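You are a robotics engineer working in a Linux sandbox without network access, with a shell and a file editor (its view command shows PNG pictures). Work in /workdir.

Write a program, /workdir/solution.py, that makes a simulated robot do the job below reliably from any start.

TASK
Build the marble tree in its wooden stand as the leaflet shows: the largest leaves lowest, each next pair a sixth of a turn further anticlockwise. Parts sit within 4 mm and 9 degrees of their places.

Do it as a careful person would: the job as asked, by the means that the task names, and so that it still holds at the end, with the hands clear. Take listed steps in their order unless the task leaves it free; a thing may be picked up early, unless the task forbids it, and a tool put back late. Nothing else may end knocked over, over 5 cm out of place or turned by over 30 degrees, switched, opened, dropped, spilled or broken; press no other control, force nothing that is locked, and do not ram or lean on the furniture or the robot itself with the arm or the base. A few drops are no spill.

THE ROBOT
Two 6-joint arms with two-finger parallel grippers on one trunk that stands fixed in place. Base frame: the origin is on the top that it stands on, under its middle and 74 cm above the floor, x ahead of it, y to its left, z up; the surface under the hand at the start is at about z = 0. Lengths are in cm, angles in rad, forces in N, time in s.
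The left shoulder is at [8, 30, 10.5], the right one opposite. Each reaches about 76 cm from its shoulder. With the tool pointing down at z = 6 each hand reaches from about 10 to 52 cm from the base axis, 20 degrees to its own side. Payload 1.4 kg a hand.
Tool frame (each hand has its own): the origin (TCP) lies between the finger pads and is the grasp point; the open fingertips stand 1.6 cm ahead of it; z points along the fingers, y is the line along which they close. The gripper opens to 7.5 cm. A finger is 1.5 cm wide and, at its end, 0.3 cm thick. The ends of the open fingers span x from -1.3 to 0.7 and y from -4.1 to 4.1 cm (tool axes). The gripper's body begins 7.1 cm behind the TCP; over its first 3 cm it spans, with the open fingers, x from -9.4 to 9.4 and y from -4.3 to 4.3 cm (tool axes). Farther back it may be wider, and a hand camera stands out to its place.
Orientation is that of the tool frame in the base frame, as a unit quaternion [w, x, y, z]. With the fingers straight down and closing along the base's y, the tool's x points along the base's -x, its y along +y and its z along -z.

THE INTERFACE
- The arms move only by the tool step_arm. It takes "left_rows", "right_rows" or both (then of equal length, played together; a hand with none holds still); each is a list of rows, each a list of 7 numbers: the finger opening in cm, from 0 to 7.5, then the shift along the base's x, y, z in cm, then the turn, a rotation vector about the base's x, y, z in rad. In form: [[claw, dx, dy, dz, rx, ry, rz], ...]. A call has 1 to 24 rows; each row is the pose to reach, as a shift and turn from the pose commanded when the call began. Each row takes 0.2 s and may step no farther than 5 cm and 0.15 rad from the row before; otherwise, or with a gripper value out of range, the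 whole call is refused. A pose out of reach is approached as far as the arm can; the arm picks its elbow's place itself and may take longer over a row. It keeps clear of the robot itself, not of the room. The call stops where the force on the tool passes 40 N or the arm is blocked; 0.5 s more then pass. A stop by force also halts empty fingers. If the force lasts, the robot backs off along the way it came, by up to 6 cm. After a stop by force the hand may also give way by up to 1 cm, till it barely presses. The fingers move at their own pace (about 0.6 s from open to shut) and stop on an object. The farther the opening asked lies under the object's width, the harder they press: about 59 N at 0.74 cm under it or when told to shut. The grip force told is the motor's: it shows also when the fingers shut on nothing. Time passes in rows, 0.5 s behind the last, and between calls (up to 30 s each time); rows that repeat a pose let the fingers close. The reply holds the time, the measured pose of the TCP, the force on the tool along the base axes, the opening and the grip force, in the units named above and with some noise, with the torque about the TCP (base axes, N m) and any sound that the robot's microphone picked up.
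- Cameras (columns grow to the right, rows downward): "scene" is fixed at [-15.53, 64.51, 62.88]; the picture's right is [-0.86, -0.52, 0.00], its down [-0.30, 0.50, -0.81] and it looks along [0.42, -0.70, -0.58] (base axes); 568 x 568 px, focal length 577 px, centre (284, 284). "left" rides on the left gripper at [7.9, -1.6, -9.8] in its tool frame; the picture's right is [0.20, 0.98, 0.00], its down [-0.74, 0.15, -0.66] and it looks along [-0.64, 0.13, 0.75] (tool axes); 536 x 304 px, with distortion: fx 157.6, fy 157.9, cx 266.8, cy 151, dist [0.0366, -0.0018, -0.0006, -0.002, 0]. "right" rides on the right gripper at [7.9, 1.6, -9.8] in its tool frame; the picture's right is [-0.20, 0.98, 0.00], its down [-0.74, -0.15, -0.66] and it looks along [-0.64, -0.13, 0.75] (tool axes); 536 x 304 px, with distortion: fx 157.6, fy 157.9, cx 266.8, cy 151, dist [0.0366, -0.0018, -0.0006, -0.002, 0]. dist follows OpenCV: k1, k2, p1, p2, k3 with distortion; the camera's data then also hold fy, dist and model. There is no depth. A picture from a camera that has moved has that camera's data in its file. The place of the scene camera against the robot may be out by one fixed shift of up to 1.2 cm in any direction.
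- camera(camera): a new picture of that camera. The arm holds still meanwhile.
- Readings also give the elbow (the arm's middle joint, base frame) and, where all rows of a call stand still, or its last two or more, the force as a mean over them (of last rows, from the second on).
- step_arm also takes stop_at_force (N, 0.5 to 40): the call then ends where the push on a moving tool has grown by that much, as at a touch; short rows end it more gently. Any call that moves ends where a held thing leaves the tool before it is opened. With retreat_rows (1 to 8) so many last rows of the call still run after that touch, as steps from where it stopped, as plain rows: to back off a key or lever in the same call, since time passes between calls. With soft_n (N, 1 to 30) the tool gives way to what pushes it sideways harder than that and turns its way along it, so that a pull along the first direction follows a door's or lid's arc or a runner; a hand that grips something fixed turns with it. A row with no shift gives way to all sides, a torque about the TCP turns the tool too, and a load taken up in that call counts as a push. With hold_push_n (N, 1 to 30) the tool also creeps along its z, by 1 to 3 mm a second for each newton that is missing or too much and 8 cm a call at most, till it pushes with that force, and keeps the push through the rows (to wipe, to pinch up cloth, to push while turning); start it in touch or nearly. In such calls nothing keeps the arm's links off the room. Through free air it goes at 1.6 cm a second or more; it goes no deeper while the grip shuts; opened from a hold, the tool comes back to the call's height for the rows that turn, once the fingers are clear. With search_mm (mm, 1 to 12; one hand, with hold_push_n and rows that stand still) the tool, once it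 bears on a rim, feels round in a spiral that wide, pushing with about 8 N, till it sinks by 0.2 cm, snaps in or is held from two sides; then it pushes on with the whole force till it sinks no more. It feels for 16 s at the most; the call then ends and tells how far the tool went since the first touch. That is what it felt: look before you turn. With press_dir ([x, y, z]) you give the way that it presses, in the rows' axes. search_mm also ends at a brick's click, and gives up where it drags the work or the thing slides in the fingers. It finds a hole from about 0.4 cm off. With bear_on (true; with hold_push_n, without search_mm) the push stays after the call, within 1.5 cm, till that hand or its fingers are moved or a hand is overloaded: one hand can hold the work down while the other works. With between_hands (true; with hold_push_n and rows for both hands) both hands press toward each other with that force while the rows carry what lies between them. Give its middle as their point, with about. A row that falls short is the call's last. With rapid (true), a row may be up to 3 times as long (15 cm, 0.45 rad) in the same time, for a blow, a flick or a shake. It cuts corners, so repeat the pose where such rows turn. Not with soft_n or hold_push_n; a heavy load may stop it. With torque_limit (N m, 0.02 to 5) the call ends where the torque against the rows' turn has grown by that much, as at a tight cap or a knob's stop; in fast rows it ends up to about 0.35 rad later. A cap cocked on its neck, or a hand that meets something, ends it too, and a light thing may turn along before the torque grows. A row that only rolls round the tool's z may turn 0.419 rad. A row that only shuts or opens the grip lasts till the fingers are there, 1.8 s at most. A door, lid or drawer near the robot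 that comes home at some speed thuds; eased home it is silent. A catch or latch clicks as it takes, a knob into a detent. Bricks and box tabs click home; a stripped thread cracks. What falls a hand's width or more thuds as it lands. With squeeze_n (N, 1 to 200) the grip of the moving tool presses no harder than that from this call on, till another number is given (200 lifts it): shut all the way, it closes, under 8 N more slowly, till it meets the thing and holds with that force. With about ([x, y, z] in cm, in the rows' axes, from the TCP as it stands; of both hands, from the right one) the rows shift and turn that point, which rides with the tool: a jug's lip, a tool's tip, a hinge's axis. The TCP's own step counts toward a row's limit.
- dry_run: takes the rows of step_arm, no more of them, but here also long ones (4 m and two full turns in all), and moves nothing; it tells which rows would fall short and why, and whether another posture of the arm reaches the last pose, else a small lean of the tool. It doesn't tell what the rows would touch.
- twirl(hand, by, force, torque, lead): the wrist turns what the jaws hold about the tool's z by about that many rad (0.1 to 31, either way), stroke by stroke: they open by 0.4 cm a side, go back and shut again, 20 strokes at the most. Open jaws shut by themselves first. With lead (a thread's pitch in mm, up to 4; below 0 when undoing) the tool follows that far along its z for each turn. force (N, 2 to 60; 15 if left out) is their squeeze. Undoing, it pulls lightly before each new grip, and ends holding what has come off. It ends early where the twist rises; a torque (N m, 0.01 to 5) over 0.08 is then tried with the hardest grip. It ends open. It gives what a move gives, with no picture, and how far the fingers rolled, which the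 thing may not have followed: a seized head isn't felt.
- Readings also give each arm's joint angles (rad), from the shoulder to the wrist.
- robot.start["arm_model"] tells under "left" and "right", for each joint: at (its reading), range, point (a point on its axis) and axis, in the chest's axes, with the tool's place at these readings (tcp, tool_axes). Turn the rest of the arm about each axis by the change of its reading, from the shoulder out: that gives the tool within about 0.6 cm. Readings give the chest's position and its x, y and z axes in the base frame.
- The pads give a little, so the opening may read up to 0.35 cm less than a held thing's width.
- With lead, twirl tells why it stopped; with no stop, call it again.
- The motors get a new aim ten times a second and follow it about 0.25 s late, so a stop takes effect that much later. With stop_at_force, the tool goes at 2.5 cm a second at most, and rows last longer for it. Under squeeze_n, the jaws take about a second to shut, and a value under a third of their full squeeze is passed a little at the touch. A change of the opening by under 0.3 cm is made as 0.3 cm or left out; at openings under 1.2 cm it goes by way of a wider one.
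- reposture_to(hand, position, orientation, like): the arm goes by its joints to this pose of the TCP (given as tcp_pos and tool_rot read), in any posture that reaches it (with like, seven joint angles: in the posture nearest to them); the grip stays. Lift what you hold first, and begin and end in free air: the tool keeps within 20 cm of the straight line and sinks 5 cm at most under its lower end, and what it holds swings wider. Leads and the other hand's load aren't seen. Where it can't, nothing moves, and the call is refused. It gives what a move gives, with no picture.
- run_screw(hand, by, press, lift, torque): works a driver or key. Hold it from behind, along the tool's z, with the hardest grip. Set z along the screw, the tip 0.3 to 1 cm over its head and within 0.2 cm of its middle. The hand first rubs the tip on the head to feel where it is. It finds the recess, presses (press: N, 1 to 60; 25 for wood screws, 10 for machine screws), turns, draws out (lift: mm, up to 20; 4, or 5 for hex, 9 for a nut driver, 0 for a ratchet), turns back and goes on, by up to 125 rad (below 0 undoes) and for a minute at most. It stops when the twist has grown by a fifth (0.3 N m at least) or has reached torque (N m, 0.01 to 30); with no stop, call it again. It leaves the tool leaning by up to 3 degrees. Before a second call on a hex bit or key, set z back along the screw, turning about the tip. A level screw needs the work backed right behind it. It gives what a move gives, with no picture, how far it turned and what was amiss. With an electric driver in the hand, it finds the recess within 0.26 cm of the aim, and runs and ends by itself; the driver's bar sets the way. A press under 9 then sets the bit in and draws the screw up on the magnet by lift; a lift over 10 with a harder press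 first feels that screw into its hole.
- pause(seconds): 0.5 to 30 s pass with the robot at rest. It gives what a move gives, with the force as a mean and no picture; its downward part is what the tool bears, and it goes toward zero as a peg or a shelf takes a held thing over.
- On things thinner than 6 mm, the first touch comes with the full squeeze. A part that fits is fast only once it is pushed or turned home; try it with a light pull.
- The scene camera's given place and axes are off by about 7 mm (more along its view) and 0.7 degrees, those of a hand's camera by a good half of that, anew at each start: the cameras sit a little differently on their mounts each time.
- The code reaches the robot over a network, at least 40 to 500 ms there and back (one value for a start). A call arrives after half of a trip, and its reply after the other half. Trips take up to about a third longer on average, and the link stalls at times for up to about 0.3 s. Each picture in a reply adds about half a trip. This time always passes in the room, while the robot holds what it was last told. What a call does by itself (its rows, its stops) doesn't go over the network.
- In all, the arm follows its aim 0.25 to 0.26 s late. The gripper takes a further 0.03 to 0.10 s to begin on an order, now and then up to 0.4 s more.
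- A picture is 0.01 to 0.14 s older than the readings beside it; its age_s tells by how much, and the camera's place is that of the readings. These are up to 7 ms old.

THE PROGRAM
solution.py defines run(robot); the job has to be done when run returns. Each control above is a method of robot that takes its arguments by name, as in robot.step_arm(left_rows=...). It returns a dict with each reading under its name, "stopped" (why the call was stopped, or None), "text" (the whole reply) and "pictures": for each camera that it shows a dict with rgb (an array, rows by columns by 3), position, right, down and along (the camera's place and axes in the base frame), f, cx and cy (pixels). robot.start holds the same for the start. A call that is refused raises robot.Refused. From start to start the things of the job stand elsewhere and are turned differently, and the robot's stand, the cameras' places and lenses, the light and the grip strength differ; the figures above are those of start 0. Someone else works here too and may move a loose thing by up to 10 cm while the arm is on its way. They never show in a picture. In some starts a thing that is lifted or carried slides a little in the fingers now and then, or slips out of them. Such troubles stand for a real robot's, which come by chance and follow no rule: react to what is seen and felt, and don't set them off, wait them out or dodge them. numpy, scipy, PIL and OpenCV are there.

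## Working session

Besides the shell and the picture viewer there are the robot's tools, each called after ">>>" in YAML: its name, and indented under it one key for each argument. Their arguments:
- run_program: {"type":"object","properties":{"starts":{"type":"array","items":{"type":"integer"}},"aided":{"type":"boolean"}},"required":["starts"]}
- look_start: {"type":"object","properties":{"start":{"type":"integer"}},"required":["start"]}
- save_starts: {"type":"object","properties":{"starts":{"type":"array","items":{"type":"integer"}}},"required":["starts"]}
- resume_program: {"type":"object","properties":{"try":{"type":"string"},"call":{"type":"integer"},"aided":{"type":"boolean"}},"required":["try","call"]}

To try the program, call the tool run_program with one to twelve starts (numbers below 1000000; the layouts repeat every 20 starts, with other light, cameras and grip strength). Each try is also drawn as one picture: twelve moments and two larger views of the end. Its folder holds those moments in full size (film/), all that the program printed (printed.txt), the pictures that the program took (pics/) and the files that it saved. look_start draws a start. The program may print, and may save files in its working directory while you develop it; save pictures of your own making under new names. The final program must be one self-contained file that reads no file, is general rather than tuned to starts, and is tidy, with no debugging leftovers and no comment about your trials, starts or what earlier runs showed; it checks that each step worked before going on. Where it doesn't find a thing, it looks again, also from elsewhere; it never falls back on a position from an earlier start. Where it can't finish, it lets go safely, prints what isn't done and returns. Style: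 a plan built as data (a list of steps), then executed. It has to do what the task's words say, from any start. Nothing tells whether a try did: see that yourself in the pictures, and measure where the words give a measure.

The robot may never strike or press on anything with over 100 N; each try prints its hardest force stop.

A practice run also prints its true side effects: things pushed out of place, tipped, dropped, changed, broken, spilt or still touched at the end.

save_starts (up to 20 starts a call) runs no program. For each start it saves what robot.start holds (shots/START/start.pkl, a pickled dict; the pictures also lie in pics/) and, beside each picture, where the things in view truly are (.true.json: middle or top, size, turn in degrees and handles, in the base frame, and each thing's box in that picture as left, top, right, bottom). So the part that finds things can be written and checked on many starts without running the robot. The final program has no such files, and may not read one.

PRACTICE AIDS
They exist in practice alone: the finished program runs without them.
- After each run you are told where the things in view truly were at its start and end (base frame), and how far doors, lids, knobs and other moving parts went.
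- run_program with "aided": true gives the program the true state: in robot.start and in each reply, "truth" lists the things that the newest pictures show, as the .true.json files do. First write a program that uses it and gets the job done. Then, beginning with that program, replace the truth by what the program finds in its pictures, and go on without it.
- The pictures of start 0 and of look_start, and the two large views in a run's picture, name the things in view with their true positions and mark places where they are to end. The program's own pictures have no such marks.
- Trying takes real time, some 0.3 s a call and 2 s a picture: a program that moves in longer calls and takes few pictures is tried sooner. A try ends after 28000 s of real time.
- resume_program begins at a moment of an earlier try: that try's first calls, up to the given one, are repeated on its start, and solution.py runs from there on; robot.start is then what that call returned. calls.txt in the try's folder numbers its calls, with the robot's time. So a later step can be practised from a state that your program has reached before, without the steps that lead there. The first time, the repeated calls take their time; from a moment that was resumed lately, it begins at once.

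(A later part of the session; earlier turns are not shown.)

```bash
cd /workdir && cat src/e_kin.py src/f_arm.py
```

```text
# ---------------------------------------------------------------- the arms' kinematics

def about(axis, angle):
    out, i, j = np.eye(4), (axis + 1) % 3, (axis + 2) % 3
    out[i, i] = out[j, j] = np.cos(angle)
    out[j, i], out[i, j] = np.sin(angle), -np.sin(angle)
    return out


def aimed(position, heading, tilt):
    """The tool pointing down, then tilted forward, and facing that way."""
    return shift(*position) @ about(2, heading) @ about(1, np.pi - tilt)


class Kinematics:
    """A turning base, three pitch joints, a sideways wrist joint and a roll joint."""
    AXES, JOINTS, MIDDLES = (2, 1, 1, 1, 0, 2), [0, 1, 3, 4, 5, 6], np.array([0, 0, 0, 0, np.pi / 2, 0])

    def __init__(self, model, chest):
        points, mirror = np.array(model["point"])[self.JOINTS] + chest, np.sign(model["axis"][0][2])
        self.signs = np.array([mirror, 1, 1, 1, mirror, mirror])
        readings = self.read(model["at"])
        self.low, self.high = np.sort([self.read(ends) for ends in np.transpose(model["range"])], axis=0)
        self.base = points[0] * [1, 1, 0]
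        shoulder, elbow, wrist = apply(about(2, -readings[0]), points[1:4] - self.base)
        upper, fore, axes = elbow - shoulder, wrist - elbow, np.array(model["tool_axes"]).T
        bend = np.arctan2(fore[0], fore[2]) - readings[1:3].sum()
        drop = mirror * (points[4] - points[3]) @ np.cross(model["axis"][5], model["axis"][4])
        self.zeros = np.array([0, 0, bend, -bend, 0, 0])
        self.links = [self.base, shoulder * [1, 0, 1], np.linalg.norm(upper) * UP, np.linalg.norm(fore) * UP,
                      drop * UP, np.zeros(3)]
        self.tool = np.zeros(3)
        self.tool = (model["tcp"] + chest - self.chain(readings)[-1][:3, 3]) @ axes

    def read(self, readings):
        return self.signs * (np.array(readings)[self.JOINTS] - self.MIDDLES)

    def chain(self, angles):
        """The frames of the six joints and of the tool."""
        frames = [np.eye(4)]
        for link, axis, angle in zip(self.links, self.AXES, angles + self.zeros):
            frames.append(frames[-1] @ shift(*link) @ about(axis, angle))
        return frames[1:] + [frames[-1] @ shift(*self.tool)]

    def angles(self, tool):
        """The joint angles for a pose of the tool, elbow up; None if it is too far."""
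        wrist = apply(tool, -self.tool) - self.base
        turn = np.arctan2(wrist[1], wrist[0])
        m = about(2, -turn) @ tool
        pitch = np.arctan2(m[0, 2], m[2, 2]) % (2 * np.pi)
        upper, fore, drop = (link[2] for link in self.links[2:5])
        out = np.hypot(*wrist[:2]) - self.links[1][0] - drop * np.sin(pitch)
        height = wrist[2] - self.links[1][2] - drop * np.cos(pitch)
        cosine = (out ** 2 + height ** 2 - upper ** 2 - fore ** 2) / (2 * upper * fore)
        if abs(cosine) >= 1:
            return None
        elbow = np.arccos(cosine)
        shoulder = np.arctan2(out, height) - np.arctan2(fore * np.sin(elbow), upper + fore * cosine)
        return np.array([turn, shoulder, elbow, pitch - shoulder - elbow,
                         -np.arcsin(np.clip(m[1, 2], -1, 1)), np.arctan2(m[1, 0], m[1, 1])]) - self.zeros

    def margin(self, angles):
        """How far the joints stay from their limits, and the elbow from being straight."""
        if angles is None:
            return -1.0
        return min((angles - self.low).min(), (self.high - angles).min(), angles[2] + self.zeros[2] - 0.35)

    def steps(self, a, b, length, turn):
        """Joint angles from a (left out) to b, so close that the tool moves about that far from each to the next."""
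        tools = [self.chain(angles)[-1] for angles in np.linspace(a, b, 4)]
        count = 3 * max(np.max(np.divide(apart(*pair), (length, turn))) for pair in zip(tools, tools[1:]))
        return np.linspace(a, b, int(count) + 2)[1:]

    def errors(self, angles):
        """How the tool (in its axes) moves with each joint's offset, each pitch joint's sag, and what is left."""
        *joints, tool = self.chain(angles)
        axes = np.array([frame[:3, axis] for frame, axis in zip(joints, self.AXES)])
        levers = np.array([tool[:3, 3] - frame[:3, 3] for frame in joints])
        twists = np.c_[np.cross(axes, levers) @ tool[:3, :3], axes @ tool[:3, :3]].T
        loads = np.cross(axes, levers - 12 * tool[:3, 2])[1:4, 2] / 25
        return np.c_[twists, twists[:, 1:4] * loads, np.eye(6)]


# ---------------------------------------------------------------- moving an arm

JOINT_DOUBT = [0.03] * 6 + [0.02] * 3
POSTURE_DOUBT = spread(0.2, 0.2, 0.5, 0.5)
APPROACH = [(0, 1, 2.5), (0, 1, 2.5), (0, 0.5, 2), (0, 0, 1.5), (0, 0, 1), (0, 0, 0.5), (0, 0, 0)]
WIDE_OPEN = 7.5


class Trouble(Exception):
    """Something went otherwise than planned; the step may be tried again."""


def gripper_balls():
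    """Balls (x, y, z, radius) that cover the shut gripper, and how they move along y as it opens."""
    levels, fronts, thicknesses, _ = np.transpose(FINGER_SECTIONS)
    balls = []
    for z, side in product((1.5, 1.0, 0.4, -0.4, -1.3, -2.4, -3.8), (1, -1)):
        front, radius = np.interp(z, levels, fronts), np.interp(z, levels, thicknesses) / 2
        count = 2 + int((FINGER_BACK - front) / max(2 * radius, 0.8))
        balls += [(x, side * radius, z, radius, side / 2)
                  for x in np.linspace(front + radius, FINGER_BACK - radius, count)]
    balls += [(x, y, -7.2, 2.7, 0) for x, y in product((-8, -4.5, -1), (-3, 0, 3))]
    balls += [(x, y, -10.3, 3.0, 0) for x, y in product((3.5, 7.6), (-1.8, 1.8))]
    balls += [(-4.4, 0, z, 4.0, 0) for z in (-11.5, -15)]
    return np.array(balls)


class Arm:
    """One arm: what it is told, what it reads, and where its hand, camera and fingers truly are."""
    BALLS = gripper_balls()

    def __init__(self, robot, side, estimate):
        start, picture = robot.start, robot.start["pictures"][side]
        self.robot, self.side, self.estimate = robot, side, estimate
        self.kinematics = Kinematics(start["arm_model"][side], np.array(start["chest position"]))
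        self.angles = self.kinematics.read(start[f"{side}_joint angles"])
        self.hand = Frame(estimate, None, np.eye(4), np.r_[JOINT_DOUBT, POSTURE_DOUBT])
        self.fingers = [Part(estimate, finger_shape(sign), "dark") for sign in (1, -1)]
        for finger in self.fingers:
            finger.put(np.eye(4), spread(0.03, 0.03, 0.1, 0.1), self.hand)
        self.take_in(start)
        self.command, self.opening, self.held = self.hand.base, min(self.width, WIDE_OPEN), None
        self.lead = np.array([0, 0, -0.4, 0, 0, 0])  # How far the command has to lie beyond the goal.
        axes = Rotation.from_matrix(np.transpose([picture["right"], picture["down"], picture["along"]]))
        mount = inv(self.hand.base) @ pose(axes.as_matrix(), picture["position"])
        self.camera = Frame(estimate, self.hand, mount, spread(0.3, 0.3, 0.4, 0.4))
        self.gains = white_balance(picture)
        estimate.fit([View(picture, self.camera, self.gains)], self.fingers)

    def kept(self, angles):
        """The share of the posture's own error that still holds in another posture."""
        return np.exp(-(np.linalg.norm(angles - self.angles) / 0.6) ** 1.5)

    def take_in(self, reply):
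        angles = self.kinematics.read(reply[f"{self.side}_joint angles"])
        keep = self.kept(angles)
        self.estimate.fade(self.hand.index[-6:], keep, POSTURE_DOUBT * np.sqrt(1 - keep ** 2))
        axes = Rotation.from_quat(np.roll(reply[f"{self.side}_tool_rot"], -1)).as_matrix()
        self.hand.base, self.hand.basis = pose(axes, reply[f"{self.side}_tcp_pos"]), self.kinematics.errors(angles)
        self.angles, self.width = angles, reply[f"{self.side}_grip_width"]
        for finger, sign in zip(self.fingers, (1, -1)):
            finger.base = shift(y=sign * self.width / 2)

    def look(self):
        return View(self.robot.camera(camera=self.side)["pictures"][self.side], self.camera, self.gains)

    def true_angles(self):
        angles = self.kinematics.angles(self.hand.pose())
        return self.angles if angles is None else angles

    def reading_for(self, tool):
        """What the arm will read when its tool truly has that pose."""
        reading = tool @ inv(self.hand.pose()) @ self.hand.base
        for _ in range(2):
            angles = self.kinematics.angles(reading)
            if angles is None:
                raise Trouble("the place is out of reach")
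            errors = self.estimate.mean[self.hand.index]
            errors[-6:] *= self.kept(angles)
            reading = tool @ inv(twisted(self.kinematics.errors(angles) @ errors))
        return reading

    def balls(self, angles, opening):
        """Balls that cover the gripper, and balls that cover the links."""
        *joints, tool = self.kinematics.chain(angles)
        centres = self.BALLS[:, :3] + opening * self.BALLS[:, 4:] * [0, 1, 0]
        corners = np.array([frame[:3, 3] for frame in joints[1:5]])
        links = np.vstack([np.linspace(a, b, count) for a, b, count in zip(corners, corners[1:], (8, 8, 3))])
        return np.c_[apply(tool, centres), self.BALLS[:, 3]], np.c_[links, np.full(len(links), 4.2)]

    def effort(self, tool, rise=0.0):
        """How awkward that pose is, and the same one raised; infinite if either is out of reach."""
        angles = self.kinematics.angles(tool)
        margin = self.kinematics.margin(angles)
        if margin > 0.1 and rise:
            margin = min(margin, self.kinematics.margin(self.kinematics.angles(shift(z=rise) @ tool)))
        return 0.1 / margin + 2 * angles[4] ** 2 + 0.5 * angles[5] ** 2 if margin > 0.1 else np.inf

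    def follow(self, poses, opening=None):
        """Command these poses one after the other, with more between them where they lie far apart."""
        self.opening = self.opening if opening is None else opening
        path = []
        for a, b in zip([self.command] + poses, poses):
            count = max(1, int(np.ceil(max(np.divide(apart(a, b), (4.5, 0.14))))))
            path += [between(a, b, (k + 1) / count) for k in range(count)]
        while path:
            chunk, path = path[:24], path[24:]
            rows = [np.r_[self.opening, p[:3, 3] - self.command[:3, 3],
                          rotvec(p[:3, :3] @ self.command[:3, :3].T)].tolist() for p in chunk]
            reply = self.robot.step_arm(**{f"{self.side}_rows": rows})
            self.take_in(reply)
            self.command = self.hand.base if reply["stopped"] else chunk[-1]
            if self.held and self.width < 0.5 * self.held.kind.width:
                self.held.found, self.held.in_the_way, self.held = False, False, None
                raise Trouble("the part has slipped out of the fingers")
            if reply["stopped"]:
                raise Trouble(reply["stopped"])

    def set_fingers(self, opening):
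        self.follow([self.command] * 2, opening)

    def radial_axes(self):
        return rot(UP * self.angles[0])

    def aim_for(self, frame, goal):
        """The command that brings the hand, or the part in it, down to that pose."""
        reading, axes = self.reading_for(goal @ inv(frame.pose()) @ self.hand.pose()), self.radial_axes()
        return pose(rot(axes @ self.lead[3:]) @ reading[:3, :3], reading[:3, 3] + axes @ self.lead[:3])

    def miss(self, frame, goal):
        place, axes = frame.pose(), self.radial_axes()
        return np.r_[(place[:3, 3] - goal[:3, 3]) @ axes, rotvec(place[:3, :3] @ goal[:3, :3].T) @ axes]

    def settle(self, frame, goal, tolerance, tries):
        """Come to rest at a pose. Friction lets only the same approach end alike, so it is repeated, better aimed."""
        for _ in range(tries):
            aim = self.aim_for(frame, goal)
            self.follow([shift(*self.radial_axes() @ offset) @ aim for offset in APPROACH])
            miss = self.miss(frame, goal)
            gains = np.where(np.abs(miss) > spread(0.15, 0.15, 1, 1), 1, [0.5, 0.5, 0.5, 0, 0, 0])
            self.lead = np.clip(self.lead - gains * miss, -spread(1.2, 1.5, 4, 4), spread(1.2, 1.5, 4, 4))
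            if within(miss, tolerance):
                return

    def glide(self, frame, goals):
        self.follow([self.aim_for(frame, goal) for goal in goals])

    def rise(self, height, opening=None):
        """Go straight up, as far as that is in reach."""
        steps = [shift(z=z) @ self.hand.pose() for z in np.arange(1, height + 1.01)]
        self.follow([self.reading_for(step) for step in steps if self.effort(step) < np.inf], opening)

    def swing(self, stations, opening=None):
        """Go by way of these true poses, with the joints turning evenly from each to the next."""
        ends = [self.angles] + [self.kinematics.angles(self.reading_for(station)) for station in stations]
        path = []
        for a, b in zip(ends, ends[1:]):
            leg = [self.kinematics.chain(angles)[-1] for angles in self.kinematics.steps(a, b, 3.5, 0.12)]
            path += leg + leg[-1:]
        self.follow(path, opening)


def within(miss, tolerance):
    """Whether a miss is small: sideways under the tolerance, and in height and angle to match."""
    return (np.hypot(*miss[:2]) < tolerance and abs(miss[2]) < 1.5 * tolerance
            and np.abs(miss[3:]).max() < 22 * DEG * tolerance)
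```

```bash
cd /workdir && cat src/g_bench.py src/h_plan.py
```

```text
# ---------------------------------------------------------------- finding the parts and keeping track of them

# A kind of part. It looks the same after a turn by its symmetry; the fingers take it at that width,
# with that opening, with their tips at that level over its foot, and from these headings.
Kind = namedtuple("Kind", "name shape colour symmetry width opening level headings")
ALL_ROUND = np.arange(0, 360, 15) * DEG
STAND = Kind("stand", stand_shape(), "wood", 60 * DEG, None, None, None, None)
TRUNK = Kind("trunk piece", trunk_shape(), "brown", 60 * DEG, PEG, 3.0, 1.95, np.arange(30, 360, 60) * DEG)
BUD = Kind("bud", bud_shape(), "pink", 20 * DEG, 3.3, 5.0, 1.1, ALL_ROUND)
LEAF = {colour: Kind(f"{colour} leaf pair", leaf_shape(colour), colour, 180 * DEG, 2 * HUB, 3.8, 0.42, ALL_ROUND)
        for colour in LEAVES}
KIT = [STAND, *LEAF.values(), BUD] + [TRUNK] * len(LEAVES)

CELL = 0.25
GRID = np.stack(np.meshgrid(np.arange(6, 48, CELL), np.arange(-60, 60, CELL), indexing="ij"), -1)
HEX_TURNS = np.arange(-30, 30, 2) * DEG


def chart(view, colour, height):
    """A colour's mask laid onto a level, as if seen from above."""
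    points = np.dstack([GRID, np.full(GRID.shape[:2], height)])
    pixels, sight = view.project(points), view.camera.pose()[:3, 3] - points
    usable = view.inside(pixels) & (np.linalg.norm(sight, axis=2) < min(48, sight[0, 0, 2] / 0.35))
    return sample(view.mask(colour), pixels) * usable


def stamp(shape, yaw, swell=0.0):
    """A part's footprint in the chart's cells."""
    middle = int((shape.reach + 3) / CELL)
    canvas = np.ones((2 * middle + 1,) * 2, np.uint8)
    corners = shape.footprint @ rot(UP * yaw)[:2, :2].T / CELL + middle
    cv2.fillPoly(canvas, [corners[:, ::-1].round().astype(np.int32)], 0)
    return (cv2.distanceTransform(canvas, cv2.DIST_L2, 3) * CELL <= swell).astype(np.float32)


def cover(cells, stamped):
    return cv2.filter2D(cells, -1, stamped / stamped.sum(), borderType=cv2.BORDER_CONSTANT)


def likely_places(view, kind, count):
    """Where a view has a patch of that part's colour and size."""
    cells = chart(view, kind.colour, 2.0 if kind is STAND else 1.1)
    if cells.sum() * CELL ** 2 < 2:
        return
    yaws = np.arange(0, 180, 10) * DEG if kind.colour in LEAVES else [0.0]
    scores = np.array([cover(cells, stamp(kind.shape, yaw))
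                       - cover(cells, stamp(kind.shape, yaw, 2.0) - stamp(kind.shape, yaw, 0.8)) for yaw in yaws])
    on_table = cover(chart(view, "table", 0), stamp(kind.shape, 0, 2.0) - stamp(kind.shape, 0, 0.8)) > 0.5
    for _ in range(count):
        turn, i, j = np.unravel_index(scores.argmax(), scores.shape)
        if scores[turn, i, j] < 0.25:
            return
        yield upright([*GRID[i, j], 0 if on_table[i, j] or kind is STAND else TRAY_FLOOR], yaws[turn])
        scores[:, np.linalg.norm(GRID - GRID[i, j], axis=2) < 2.5] = 0


class Bench:
    """The arms, the parts, and the tree as far as it is built."""

    def __init__(self, robot):
        self.estimate = Estimate()
        self.arms = [Arm(robot, side, self.estimate) for side in ("left", "right")]
        self.parts = [Part(self.estimate, kind.shape, kind.colour, kind) for kind in KIT]
        self.stand = self.parts[0]
        self.tree = [self.stand]

    def other(self, arm):
        return self.arms[1 - self.arms.index(arm)]

    def scenery(self):
        return [part for part in self.parts if part.found] + [finger for arm in self.arms for finger in arm.fingers]

    def loose(self):
        return [part for part in self.parts if part not in self.tree + [arm.held for arm in self.arms]]

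    def missing(self):
        return [part for part in [self.stand] + self.loose() if not part.found]

    def observe(self, *arms):
        """Look with these hands' cameras and bring all places up to date; tells how well each part showed."""
        self.views = views = [arm.look() for arm in arms]
        saved, parts = self.estimate.save(), self.scenery()
        sightings = self.estimate.fit(views, parts)
        astray = [part for part in parts if sightings[part].bad()]
        if astray:
            self.estimate.restore(saved)
            sightings.update(self.estimate.fit(views, [part for part in parts if part not in astray], parts))
        for part in astray:
            if part in self.loose():
                part.found = False
        for view in views:
            sightings.update(self.search(view))
        return sightings

    def search(self, view):
        """Look for the missing parts in a view."""
        sightings = {}
        for kind in {part.kind.name: part.kind for part in self.missing()}.values():
            for place in likely_places(view, kind, 10 if kind is TRUNK else 2):
                wanted = [part for part in self.missing() if part.kind is kind]
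                taken = any(apart(place, part.pose())[0] < 2.4 for part in self.parts if part.found)
                if wanted and not taken:
                    part = min(wanted, key=lambda part: apart(place, part.pose())[0])
                    sightings[part] = self.try_place(view, part, place)
        return sightings

    def try_place(self, view, part, place):
        """Take a part to be near that place if the view bears it out."""
        saved, base, basis = self.estimate.save(), part.base, part.basis
        part.put(place, spread(0.8, 0.03, 0.2, 1) if part is self.stand else spread(0.7, 0.06, 0.7, 8))
        sighting = self.estimate.fit([view], [part], self.scenery())[part]
        if sighting.good():
            part.found = part.in_the_way = True
        else:
            self.estimate.restore(saved)
            part.base, part.basis = base, basis
        return sighting

    def hex_scores(self, part):
        """How well the latest views show a part's peg, for each of the HEX_TURNS about the upright."""
        scores, yaw = [], yaw_of(part.pose())
        for turn in HEX_TURNS:
            part.turn(turn - yaw)
            scores.append(sum(Outline(view, part, self.scenery()).sharpness() for view in self.views))
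            part.turn(yaw - turn)
        return np.array(scores)

    def turn_hex(self, part, scores):
        """Give a part the turn that scores best."""
        smooth = sum(weight * np.roll(scores, k) for k, weight in enumerate((1, 2, 3, 2, 1), -2))
        part.turn(wrap(HEX_TURNS[smooth.argmax()] - yaw_of(part.pose()), 60 * DEG))
        part.loosen(spread(0.01, 0, 0, 1.5))


# ---------------------------------------------------------------- planning grips and ways

MAST = np.array([(3, 0, z, 7) for z in range(0, 50, 6)], float)
LEAFLET_FOOT, LEAFLET_NORMAL = np.array([42.0, 0, 0]), np.array([-0.81, 0, 0.59])
TILTS = np.array([25, 33, 16, 40]) * DEG
OVER_PICK, OVER_PEG = 6.0, 3.0  # How high a way ends over a grip, and a carried part over a peg.

Move = namedtuple("Move", "cost arm part grip goal")


def grip_pose(kind, heading, tilt):
    """The tool's pose in a part's axes."""
    return about(2, heading) @ aimed((-0.45, 0, kind.level), 0, tilt) @ shift(-FINGER_BACK, 0, -FINGER_END)


class Room:
    """What an arm has to keep clear of."""

    def __init__(self, bench, arm, alone=False, target=None):
        self.arm, clouds = arm, [np.full((1, 3), -99.0)]
        for part in bench.parts:
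            if part.in_the_way and part is not arm.held:
                points = part.shape.points
                clouds.append(apply(part.pose(), points[points[:, 2] > WING_PLATE] if part is target else points[::2]))
        self.points, other = cKDTree(np.vstack(clouds)), bench.other(arm)
        self.balls = MAST if alone else np.vstack([MAST, *other.balls(other.true_angles(), other.width)])

    def gap(self, angles, opening, load=None):
        """The least distance of the arm, and of balls that ride with its tool, from everything."""
        gripper, links = self.arm.balls(angles, opening)
        own = np.vstack([links[:8], links[0] - [0, 0, 6, -1]])
        itself = (cdist(gripper[:, :3], own[:, :3]) - gripper[:, 3:] - own[:, 3]).min() + 2
        if load is not None:
            tool = self.arm.kinematics.chain(angles)[-1]
            gripper = np.vstack([gripper, np.c_[apply(tool, load), np.zeros(len(load))]])
        balls = np.vstack([gripper, links])
        centres = balls[:, :3]
        distances = [self.points.query(centres, distance_upper_bound=10)[0], centres[:, 2],
                     (cdist(centres, self.balls[:, :3]) - self.balls[:, 3]).min(1),
                     np.maximum((centres - LEAFLET_FOOT) @ LEAFLET_NORMAL, centres[:, 1])]
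        return min(itself, (np.min(distances, 0) - balls[:, 3]).min())

    def gap_at(self, tool, opening):
        angles = self.arm.kinematics.angles(tool)
        return -1.0 if angles is None else self.gap(angles, opening)

    def route(self, goal, opening):
        """Stations of a free way to a pose; the last one is that pose."""
        arm, kinematics = self.arm, self.arm.kinematics
        first, last = arm.true_angles(), kinematics.angles(goal)
        if last is None:
            raise Trouble("the place is out of reach")
        load = apply(arm.held.local(), arm.held.shape.points[::5]) if arm.held else None
        ends = [(kinematics.chain(angles)[-1], self.gap(angles, opening, load)) for angles in (first, last)]
        random = np.random.default_rng(0)
        shares = np.clip(random.uniform(-0.3, 1.3, (400, 1)), 0, 1)
        vias = first + shares * (last - first) + random.normal(size=(400, 6)) * [0.25, 0.3, 0.3, 0.3, 0.05, 0.05]
        vias = [via for via in vias if kinematics.margin(via) > 0.15]

        def length(*stations):
            return np.linalg.norm(np.diff(stations, axis=0) * [3, 3, 2.5, 2, 1.5, 0.7], axis=1).sum()

        def free(a, b, margin):
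            steps = kinematics.steps(a, b, 1.5, 0.1)
            for angles in random.permutation(steps):
                tool = kinematics.chain(angles)[-1]
                needed = min(margin, *(gap - 0.2 + 0.2 * apart(tool, end)[0] for end, gap in ends))
                if self.gap(angles, opening, load) < needed:
                    return False
            return True

        vias.sort(key=lambda via: length(first, via, last))
        for margin in (3.5, 2.2):
            if free(first, last, margin):
                return [goal]
            outward, inward = [], []
            for via in vias[:120 if margin > 3 else None]:
                reached, leads_on = free(first, via, margin), free(via, last, margin)
                if reached and leads_on:
                    return [kinematics.chain(via)[-1], goal]
                outward += [via] * reached
                inward += [via] * leads_on
            for pair in sorted(product(outward, inward), key=lambda pair: length(first, *pair, last))[:80]:
                if free(*pair, margin):
                    return [kinematics.chain(via)[-1] for via in pair] + [goal]
        raise Trouble("there is no free way")


def best_move(bench, arms, part, place, goals, rise):
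    """The handiest arm and grip to take a part from a place to one of the goals; None if there is none."""
    kind, moves = part.kind, []
    for arm, (rank, tilt), heading in product(arms, enumerate(TILTS), kind.headings):
        grip = grip_pose(kind, heading, tilt)
        cost = arm.effort(place @ grip, OVER_PICK)
        if cost < np.inf:
            cost = 0.5 * cost + 0.3 * rank + 0.4 * (kind.colour in LEAVES) * np.cos(heading) ** 2
            moves += [Move(cost + arm.effort(goal @ grip, rise), arm, part, grip, goal) for goal in goals]
    rooms, best = {arm: Room(bench, arm, alone=True, target=part) for arm in arms}, None
    for move in sorted((move for move in moves if move.cost < np.inf), key=lambda move: move.cost):
        if best and best.cost <= move.cost:
            break
        room, ends = rooms[move.arm], (place @ move.grip, move.goal @ move.grip)
        low = min(room.gap_at(tool, kind.opening) for tool in ends)
        high = min(room.gap_at(shift(z=2.5) @ tool, kind.opening) for tool in ends)
        cost = move.cost + 3 * max(0, 1.5 - high)
        if low > 0.2 and high > 0.2 and (best is None or cost < best.cost):
            best = move._replace(cost=cost)
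    return best


def viewpoints(room, target, bearings, distances, elevations, opening):
    """Poses from which an arm's camera sees a point well, the best first. Bearings come with their costs."""
    arm, options = room.arm, []
    mount = arm.camera.local()
    probes = target + 1.6 * np.vstack([np.eye(3), -np.eye(3)])
    fingers = [(finger.shape, shift(y=-sign * opening / 2)) for finger, sign in zip(arm.fingers, (1, -1))]
    for elevation, tilt, turn in product(elevations, (20, 35, 50, 65), (-50, -35, -18, 0, 18, 35, 50)):
        sight = np.array([np.cos(elevation * DEG), 0, -np.sin(elevation * DEG)])
        level = aimed(np.zeros(3), turn * DEG, tilt * DEG)
        x, y, z = sight @ (level @ mount)[:3, :3]
        if abs(x) > 1.2 * z or not -0.7 * z < y < 0.4 * z:
            continue
        for (bearing, cost), distance in product(bearings, distances):
            tool = upright(target, bearing) @ shift(*(-distance * sight - apply(level, mount[:3, 3]))) @ level
            cost += distance / 6 + elevation / 40 + 0.25 * arm.effort(tool, 1)
            if cost < np.inf:
                options.append((cost, tool))
    for _, tool in sorted(options, key=lambda option: option[0]):
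        local = apply(inv(tool), probes)
        if (not any(shape.hides(apply(back, mount[:3, 3]), apply(back, local), swell=0.3).any() for shape, back in fingers)
                and room.gap_at(tool, opening) > 2.6):
            yield tool
```

```bash
cd /workdir && cat src/i_build.py
```

```text
# ---------------------------------------------------------------- building

# Where a hand looks over the table from: (side, bearing toward the middle, distance, height, tilt).
LOOKOUTS = [("left", 25, 21, 18, 10), ("right", 12, 21, 18, 10), ("right", 48, 25, 18, 12),
            ("left", 55, 25, 18, 12), ("left", 22, 31, 19, 16), ("right", 10, 31, 19, 16),
            ("left", -10, 21, 18, 10), ("right", -25, 21, 18, 10), ("left", 30, 15, 14, 2), ("right", 20, 15, 14, 2),
            ("left", 55, 35, 20, 22), ("right", 55, 35, 20, 22)]
REST = (-15, 20, 18, 12)
NARROW = 1.5  # The opening of a hand that only looks.
IN_HAND = np.array([0.2, 0.03, 0.2, 0.4 * DEG, 3 * DEG, 2 * DEG])
SEATED = spread(0.025, 0.015, 0.25, 1.0)

Step = namedtuple("Step", "action kind turn", defaults=(None, 0.0))


class Builder:
    def __init__(self, robot):
        self.bench = Bench(robot)
        self.resting, self.part = set(), None

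    # Getting about

    def lookout(self, arm, bearing, distance, height, tilt):
        base = arm.kinematics.base
        heading = -np.sign(base[1]) * bearing * DEG
        return aimed(base + rot(UP * heading) @ [distance, 0, height], heading, tilt * DEG)

    def travel(self, arm, goal, opening=None):
        self.resting.discard(arm)
        widest = max(arm.width, opening or 0)
        arm.swing(Room(self.bench, arm).route(goal, widest), opening)

    def rest(self, arm):
        if arm not in self.resting:
            self.travel(arm, self.lookout(arm, *REST))
            self.resting.add(arm)

    def look_from(self, arm, target, bearings, distances, elevations):
        """Take a hand to the best viewpoint that it can get to."""
        for tool in islice(viewpoints(Room(self.bench, arm), target, bearings, distances, elevations, NARROW), 4):
            try:
                return self.travel(arm, tool, NARROW)
            except Trouble as trouble:
                print(f"Trying another viewpoint: {trouble}.")
        raise Trouble("there is no viewpoint")

    # Finding

    def survey(self, kinds):
        """Look from one place after another until no part of these kinds is missing."""
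        arms = {arm.side: arm for arm in self.bench.arms}
        for side, *place in LOOKOUTS:
            if not any(part.kind in kinds for part in self.bench.missing()):
                return
            self.rest(self.bench.other(arms[side]))
            self.travel(arms[side], self.lookout(arms[side], *place), WIDE_OPEN)
            self.bench.observe(arms[side])

    def find_parts(self, step):
        for arm in self.bench.arms:
            arm.rise(3)
        self.survey(KIT)
        if not self.bench.stand.found:
            raise Trouble("the stand was not found")

    def study_stand(self, step):
        """Measure the turn of the stand's peg from near by, and choose the way the lowest leaves point."""
        bench, stand, scores = self.bench, self.bench.stand, 0
        self.survey([STAND])
        arm = min(bench.arms, key=lambda arm: np.linalg.norm(arm.kinematics.base - stand.pose()[:3, 3]))
        self.rest(bench.other(arm))
        for aside, distances in ((0, (14, 16)), (-20, (9.5, 11, 13)), (20, (9.5, 11, 13))):
            peg = apply(stand.pose(), STAND_TOP * UP)
            ahead = np.arctan2(*(peg - arm.kinematics.base)[1::-1]) + aside * DEG
            self.look_from(arm, peg, [(ahead + k * DEG, abs(k) / 30) for k in range(-30, 31, 10)], distances, (45, 55))
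            if not bench.observe(arm)[stand].good():
                stand.found = False
                raise Trouble("the stand is not where it was seen")
            scores = scores + bench.hex_scores(stand)
        bench.turn_hex(stand, scores)
        yaw = yaw_of(stand.pose())
        wanted = 90 * DEG if abs(wrap(yaw - 90 * DEG, 60 * DEG)) < 18 * DEG else 0
        stand.turn(wanted - yaw + wrap(yaw - wanted, 60 * DEG))

    # The tree

    def host(self):
        """The part whose peg takes the next one."""
        return [part for part in self.bench.tree if part.colour not in LEAVES][-1]

    def seat_levels(self):
        """How high over the host's foot the next part sits, and how much of the peg stands over that."""
        top = self.bench.tree[-1]
        if top is self.bench.stand:
            return STAND_SEAT, STAND_TOP - STAND_SEAT
        height = TRUNK_BODY + HUB_HEIGHT * (top.colour in LEAVES)
        return height, TRUNK_TOP - height

    def seat(self, turn):
        """The next part's pose for a turn against the stand; the peg's play takes up a little of what it is off."""
        host = self.host().pose()
        wanted = yaw_of(self.bench.stand.pose()) + turn - yaw_of(host)
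        off = wrap(wanted, 60 * DEG) if self.part.kind is not BUD else 0
        return host @ upright(self.seat_levels()[0] * UP, wanted - off + np.clip(off, -1.5 * DEG, 1.5 * DEG))

    def choose(self, step, parts, arms):
        """The best move for one of these parts; those near a shoulder go first, being hard to lift high."""
        moves = []
        for self.part in parts:
            goals = [self.seat(step.turn + turn) for turn in np.arange(0, 359 * DEG, step.kind.symmetry)]
            moves.append(best_move(self.bench, arms, self.part, self.part.pose(), goals,
                                   self.seat_levels()[1] + OVER_PEG))
        if not any(moves):
            raise Trouble(f"no hand can take the {step.kind.name} to the tree")
        move = min(filter(None, moves),
                   key=lambda move: move.cost + 0.15 * np.linalg.norm(move.arm.kinematics.base - move.part.pose()[:3, 3]))
        self.part = move.part
        return move

    # Taking a part

    def check_loose(self, arm, part):
        """Look at a part that is about to be taken."""
        if not self.bench.observe(arm).get(part, Sighting(0, 0)).good() and not part.found:
            raise Trouble(f"the {part.kind.name} is not where it was seen")
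        if part.kind is TRUNK:
            self.bench.turn_hex(part, self.bench.hex_scores(part))
            self.bench.estimate.fit(self.bench.views, [part], self.bench.scenery(), search=False)

    def pick(self, step):
        bench, kind = self.bench, step.kind
        if not any(part.found for part in bench.loose() if part.kind is kind):
            self.survey([kind])
        parts = [part for part in bench.loose() if part.found and part.kind is kind]
        if not parts:
            raise Trouble(f"the {kind.name} was not found")
        move = self.choose(step, parts, bench.arms)
        arm, part = move.arm, move.part
        self.rest(bench.other(arm))
        self.travel(arm, shift(z=OVER_PICK) @ part.pose() @ move.grip, kind.opening)
        self.check_loose(arm, part)
        move = self.choose(step, [part], [arm])
        over = shift(z=OVER_PICK) @ part.pose() @ move.grip
        if np.max(np.divide(apart(arm.hand.pose(), over), (1.5, 0.2))) > 1:
            self.travel(arm, over)
        arm.settle(arm.hand, shift(z=1.3) @ part.pose() @ move.grip, 0.3, 1)
        before = part.pose()
        self.check_loose(arm, part)
        if apart(before, part.pose())[0] > 1:
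            raise Trouble(f"the {kind.name} has been moved")
        part.turn(yaw_of(before) - yaw_of(part.pose()) + wrap(yaw_of(part.pose()) - yaw_of(before), kind.symmetry))
        self.grasp(arm, part, move.grip)
        return move

    def grasp(self, arm, part, grip):
        kind, tool = part.kind, part.pose() @ grip
        arm.settle(arm.hand, shift(z=1.3) @ tool, 0.13, 4)
        arm.glide(arm.hand, [shift(z=z) @ tool for z in (0.9, 0.5, 0.25, 0)])
        high = arm.miss(arm.hand, tool)[2]
        if 0.12 < high < 0.6:
            arm.glide(arm.hand, [shift(z=-high) @ tool])
        arm.set_fingers(0)
        if not -0.35 < arm.width - kind.width < 0.06:
            width = arm.width
            arm.set_fingers(kind.opening)
            arm.rise(OVER_PICK)
            part.loosen(spread(0.5, 0.03, 1, 10))
            raise Trouble(f"the fingers shut to {width:.2f} cm on the {kind.name}")
        # The fingers centre the part, stand it square between them, and line up a peg's flats.
        pivot = about(2, np.arctan2(-grip[0, 1], grip[1, 1])) @ shift(z=kind.level + 0.5)
        meant = arm.hand.pose() @ inv(grip) @ pivot
        off = inv(meant) @ part.pose() @ pivot
        turn = rotvec(off[:3, :3]) * [0, 1, kind is not TRUNK]
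        part.put(meant @ pose(rot(turn), off[:3, 3] * [1, 0, 1]) @ inv(pivot),
                 IN_HAND * [1, 1, 1, 1, 1, 0.5 if kind is TRUNK else 1], arm.hand, pivot)
        arm.held = part
        arm.rise(OVER_PICK - 1)

    # Putting it on

    def watch(self, arm):
        """Bring the other hand's camera to where it sees the peg from the side of this hand."""
        heading = np.arctan2(-arm.hand.pose()[0, 1], arm.hand.pose()[1, 1])
        bearings = [(heading + angle, 4 * (1 - abs(np.sin(angle)))) for angle in ALL_ROUND if abs(np.sin(angle)) > 0.6]
        peg = apply(self.seat(0), self.seat_levels()[1] * UP)
        self.look_from(self.bench.other(arm), peg, bearings, (15, 17, 19, 22, 25), (10, 20, 30))

    def look_at_held(self, arm):
        part = arm.held
        sightings = self.bench.observe(*self.bench.arms)
        if not sightings[part].good():
            raise Trouble(f"the {part.kind.name} does not show in the fingers")
        if not any(sightings[built].good() for built in self.bench.tree[-2:]):
            raise Trouble("the tree does not show where it was")

    def line_up(self, arm, turn):
        """Hold the part just over the peg, truly in line with it."""
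        part, peg = arm.held, self.seat_levels()[1]
        arm.settle(part, shift(z=peg + 1.0) @ self.seat(turn), 0.3, 1)
        part.loosen(IN_HAND * [1, 0.3, 1, 0.5, 1, 0.1 if part.kind is TRUNK else 1])
        self.look_at_held(arm)
        for _ in range(4):
            arm.settle(part, shift(z=peg + 0.35) @ self.seat(turn), 0.06, 5)
            self.look_at_held(arm)
            if within(arm.miss(part, shift(z=peg + 0.35) @ self.seat(turn)), 0.08):
                return

    def lower(self, arm, turn):
        """Slide the part down the peg, with a little twisting where it catches; tells whether it went home."""
        part, seat, peg = arm.held, self.seat(turn), self.seat_levels()[1]

        def go(heights, twists=(0,)):
            arm.glide(part, [shift(z=z) @ seat @ about(2, twist * DEG) for z, twist in product(heights, twists)])
            return arm.miss(part, seat)[2]

        height = go(peg - np.array([0, 0.3, 0.6, 0.9, 1.1]))
        for twist in (3, 6):
            if height > peg - 0.6:
                height = go([peg - 1.15], [twist, twist, -twist, -twist, 0])
        if height > peg - 0.6:
            return False
        height = go(np.arange(-0.1, max(height - 0.3, 0), 0.4)[::-1])
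        if height > 0.1:
            height = go([-0.5], [0, 3, -3, 0])
        return height < 0.2

    def put_on(self, arm, turn):
        bench, part, peg = self.bench, arm.held, self.seat_levels()[1]
        self.travel(arm, shift(z=peg + OVER_PEG) @ self.seat(turn) @ inv(part.local()))
        self.watch(arm)
        for _ in range(6):
            self.line_up(arm, turn)
            home = self.lower(arm, turn)
            bench.stand.loosen(spread(0.1, 0, 0, 0.7))
            self.host().loosen(spread(0.02, 0, 0.2, 0.7))
            if home:
                break
            arm.rise(peg + OVER_PEG - arm.miss(part, self.seat(turn))[2])
        else:
            raise Trouble(f"the {part.kind.name} does not go onto the peg")
        place = part.pose()
        arm.held = None
        part.put(place, spread(0.15, 0.15, 1.5, 1.0), self.host())
        arm.set_fingers(part.kind.opening + 0.3)
        arm.rise(peg + OVER_PEG)
        self.check_seated(part, turn)

    def check_seated(self, part, turn):
        sighting = self.bench.observe(*self.bench.arms).get(part, Sighting(0, 0))
        seat = self.seat(turn)
        off = inv(seat) @ part.pose()
        twist = 0 if part.kind is BUD else wrap(yaw_of(part.pose()) - yaw_of(self.bench.stand.pose()) - turn)
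        if not sighting.good() or np.abs(off[:3, 3]).max() > 0.25 or lean_of(off) > 6 * DEG or abs(twist) > 7.5 * DEG:
            part.put(part.pose(), spread(0.2, 0.2, 2, 3))
            raise Trouble(f"the {part.kind.name} does not sit right")
        part.put(seat @ about(2, yaw_of(off)), SEATED, self.host())
        self.bench.tree.append(part)

    def add(self, step):
        holders = [arm for arm in self.bench.arms if arm.held]
        if not holders:
            move = self.pick(step)
            holders = [move.arm]
            off = yaw_of(move.goal) - yaw_of(self.bench.stand.pose()) - step.turn
            self.turn = step.turn + off - wrap(off, step.kind.symmetry)
        self.put_on(holders[0], self.turn)

    def clear_hands(self, step):
        for arm in self.bench.arms:
            self.rest(arm)

    def perform(self, step):
        for _ in range(4):
            try:
                step.action(self, step)
                return True
            except Trouble as trouble:
                print(f"Trouble: {trouble}.")
        return False


PLAN = [Step(Builder.find_parts), Step(Builder.study_stand)]
for storey, leaf_colour in enumerate(LEAVES):
    PLAN += [Step(Builder.add, TRUNK), Step(Builder.add, LEAF[leaf_colour], storey * 60 * DEG)]
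PLAN += [Step(Builder.add, BUD), Step(Builder.clear_hands)]


def run(robot):
    builder = Builder(robot)
    for step in PLAN:
        if not builder.perform(step):
            print("Not done:", step)
            return
```

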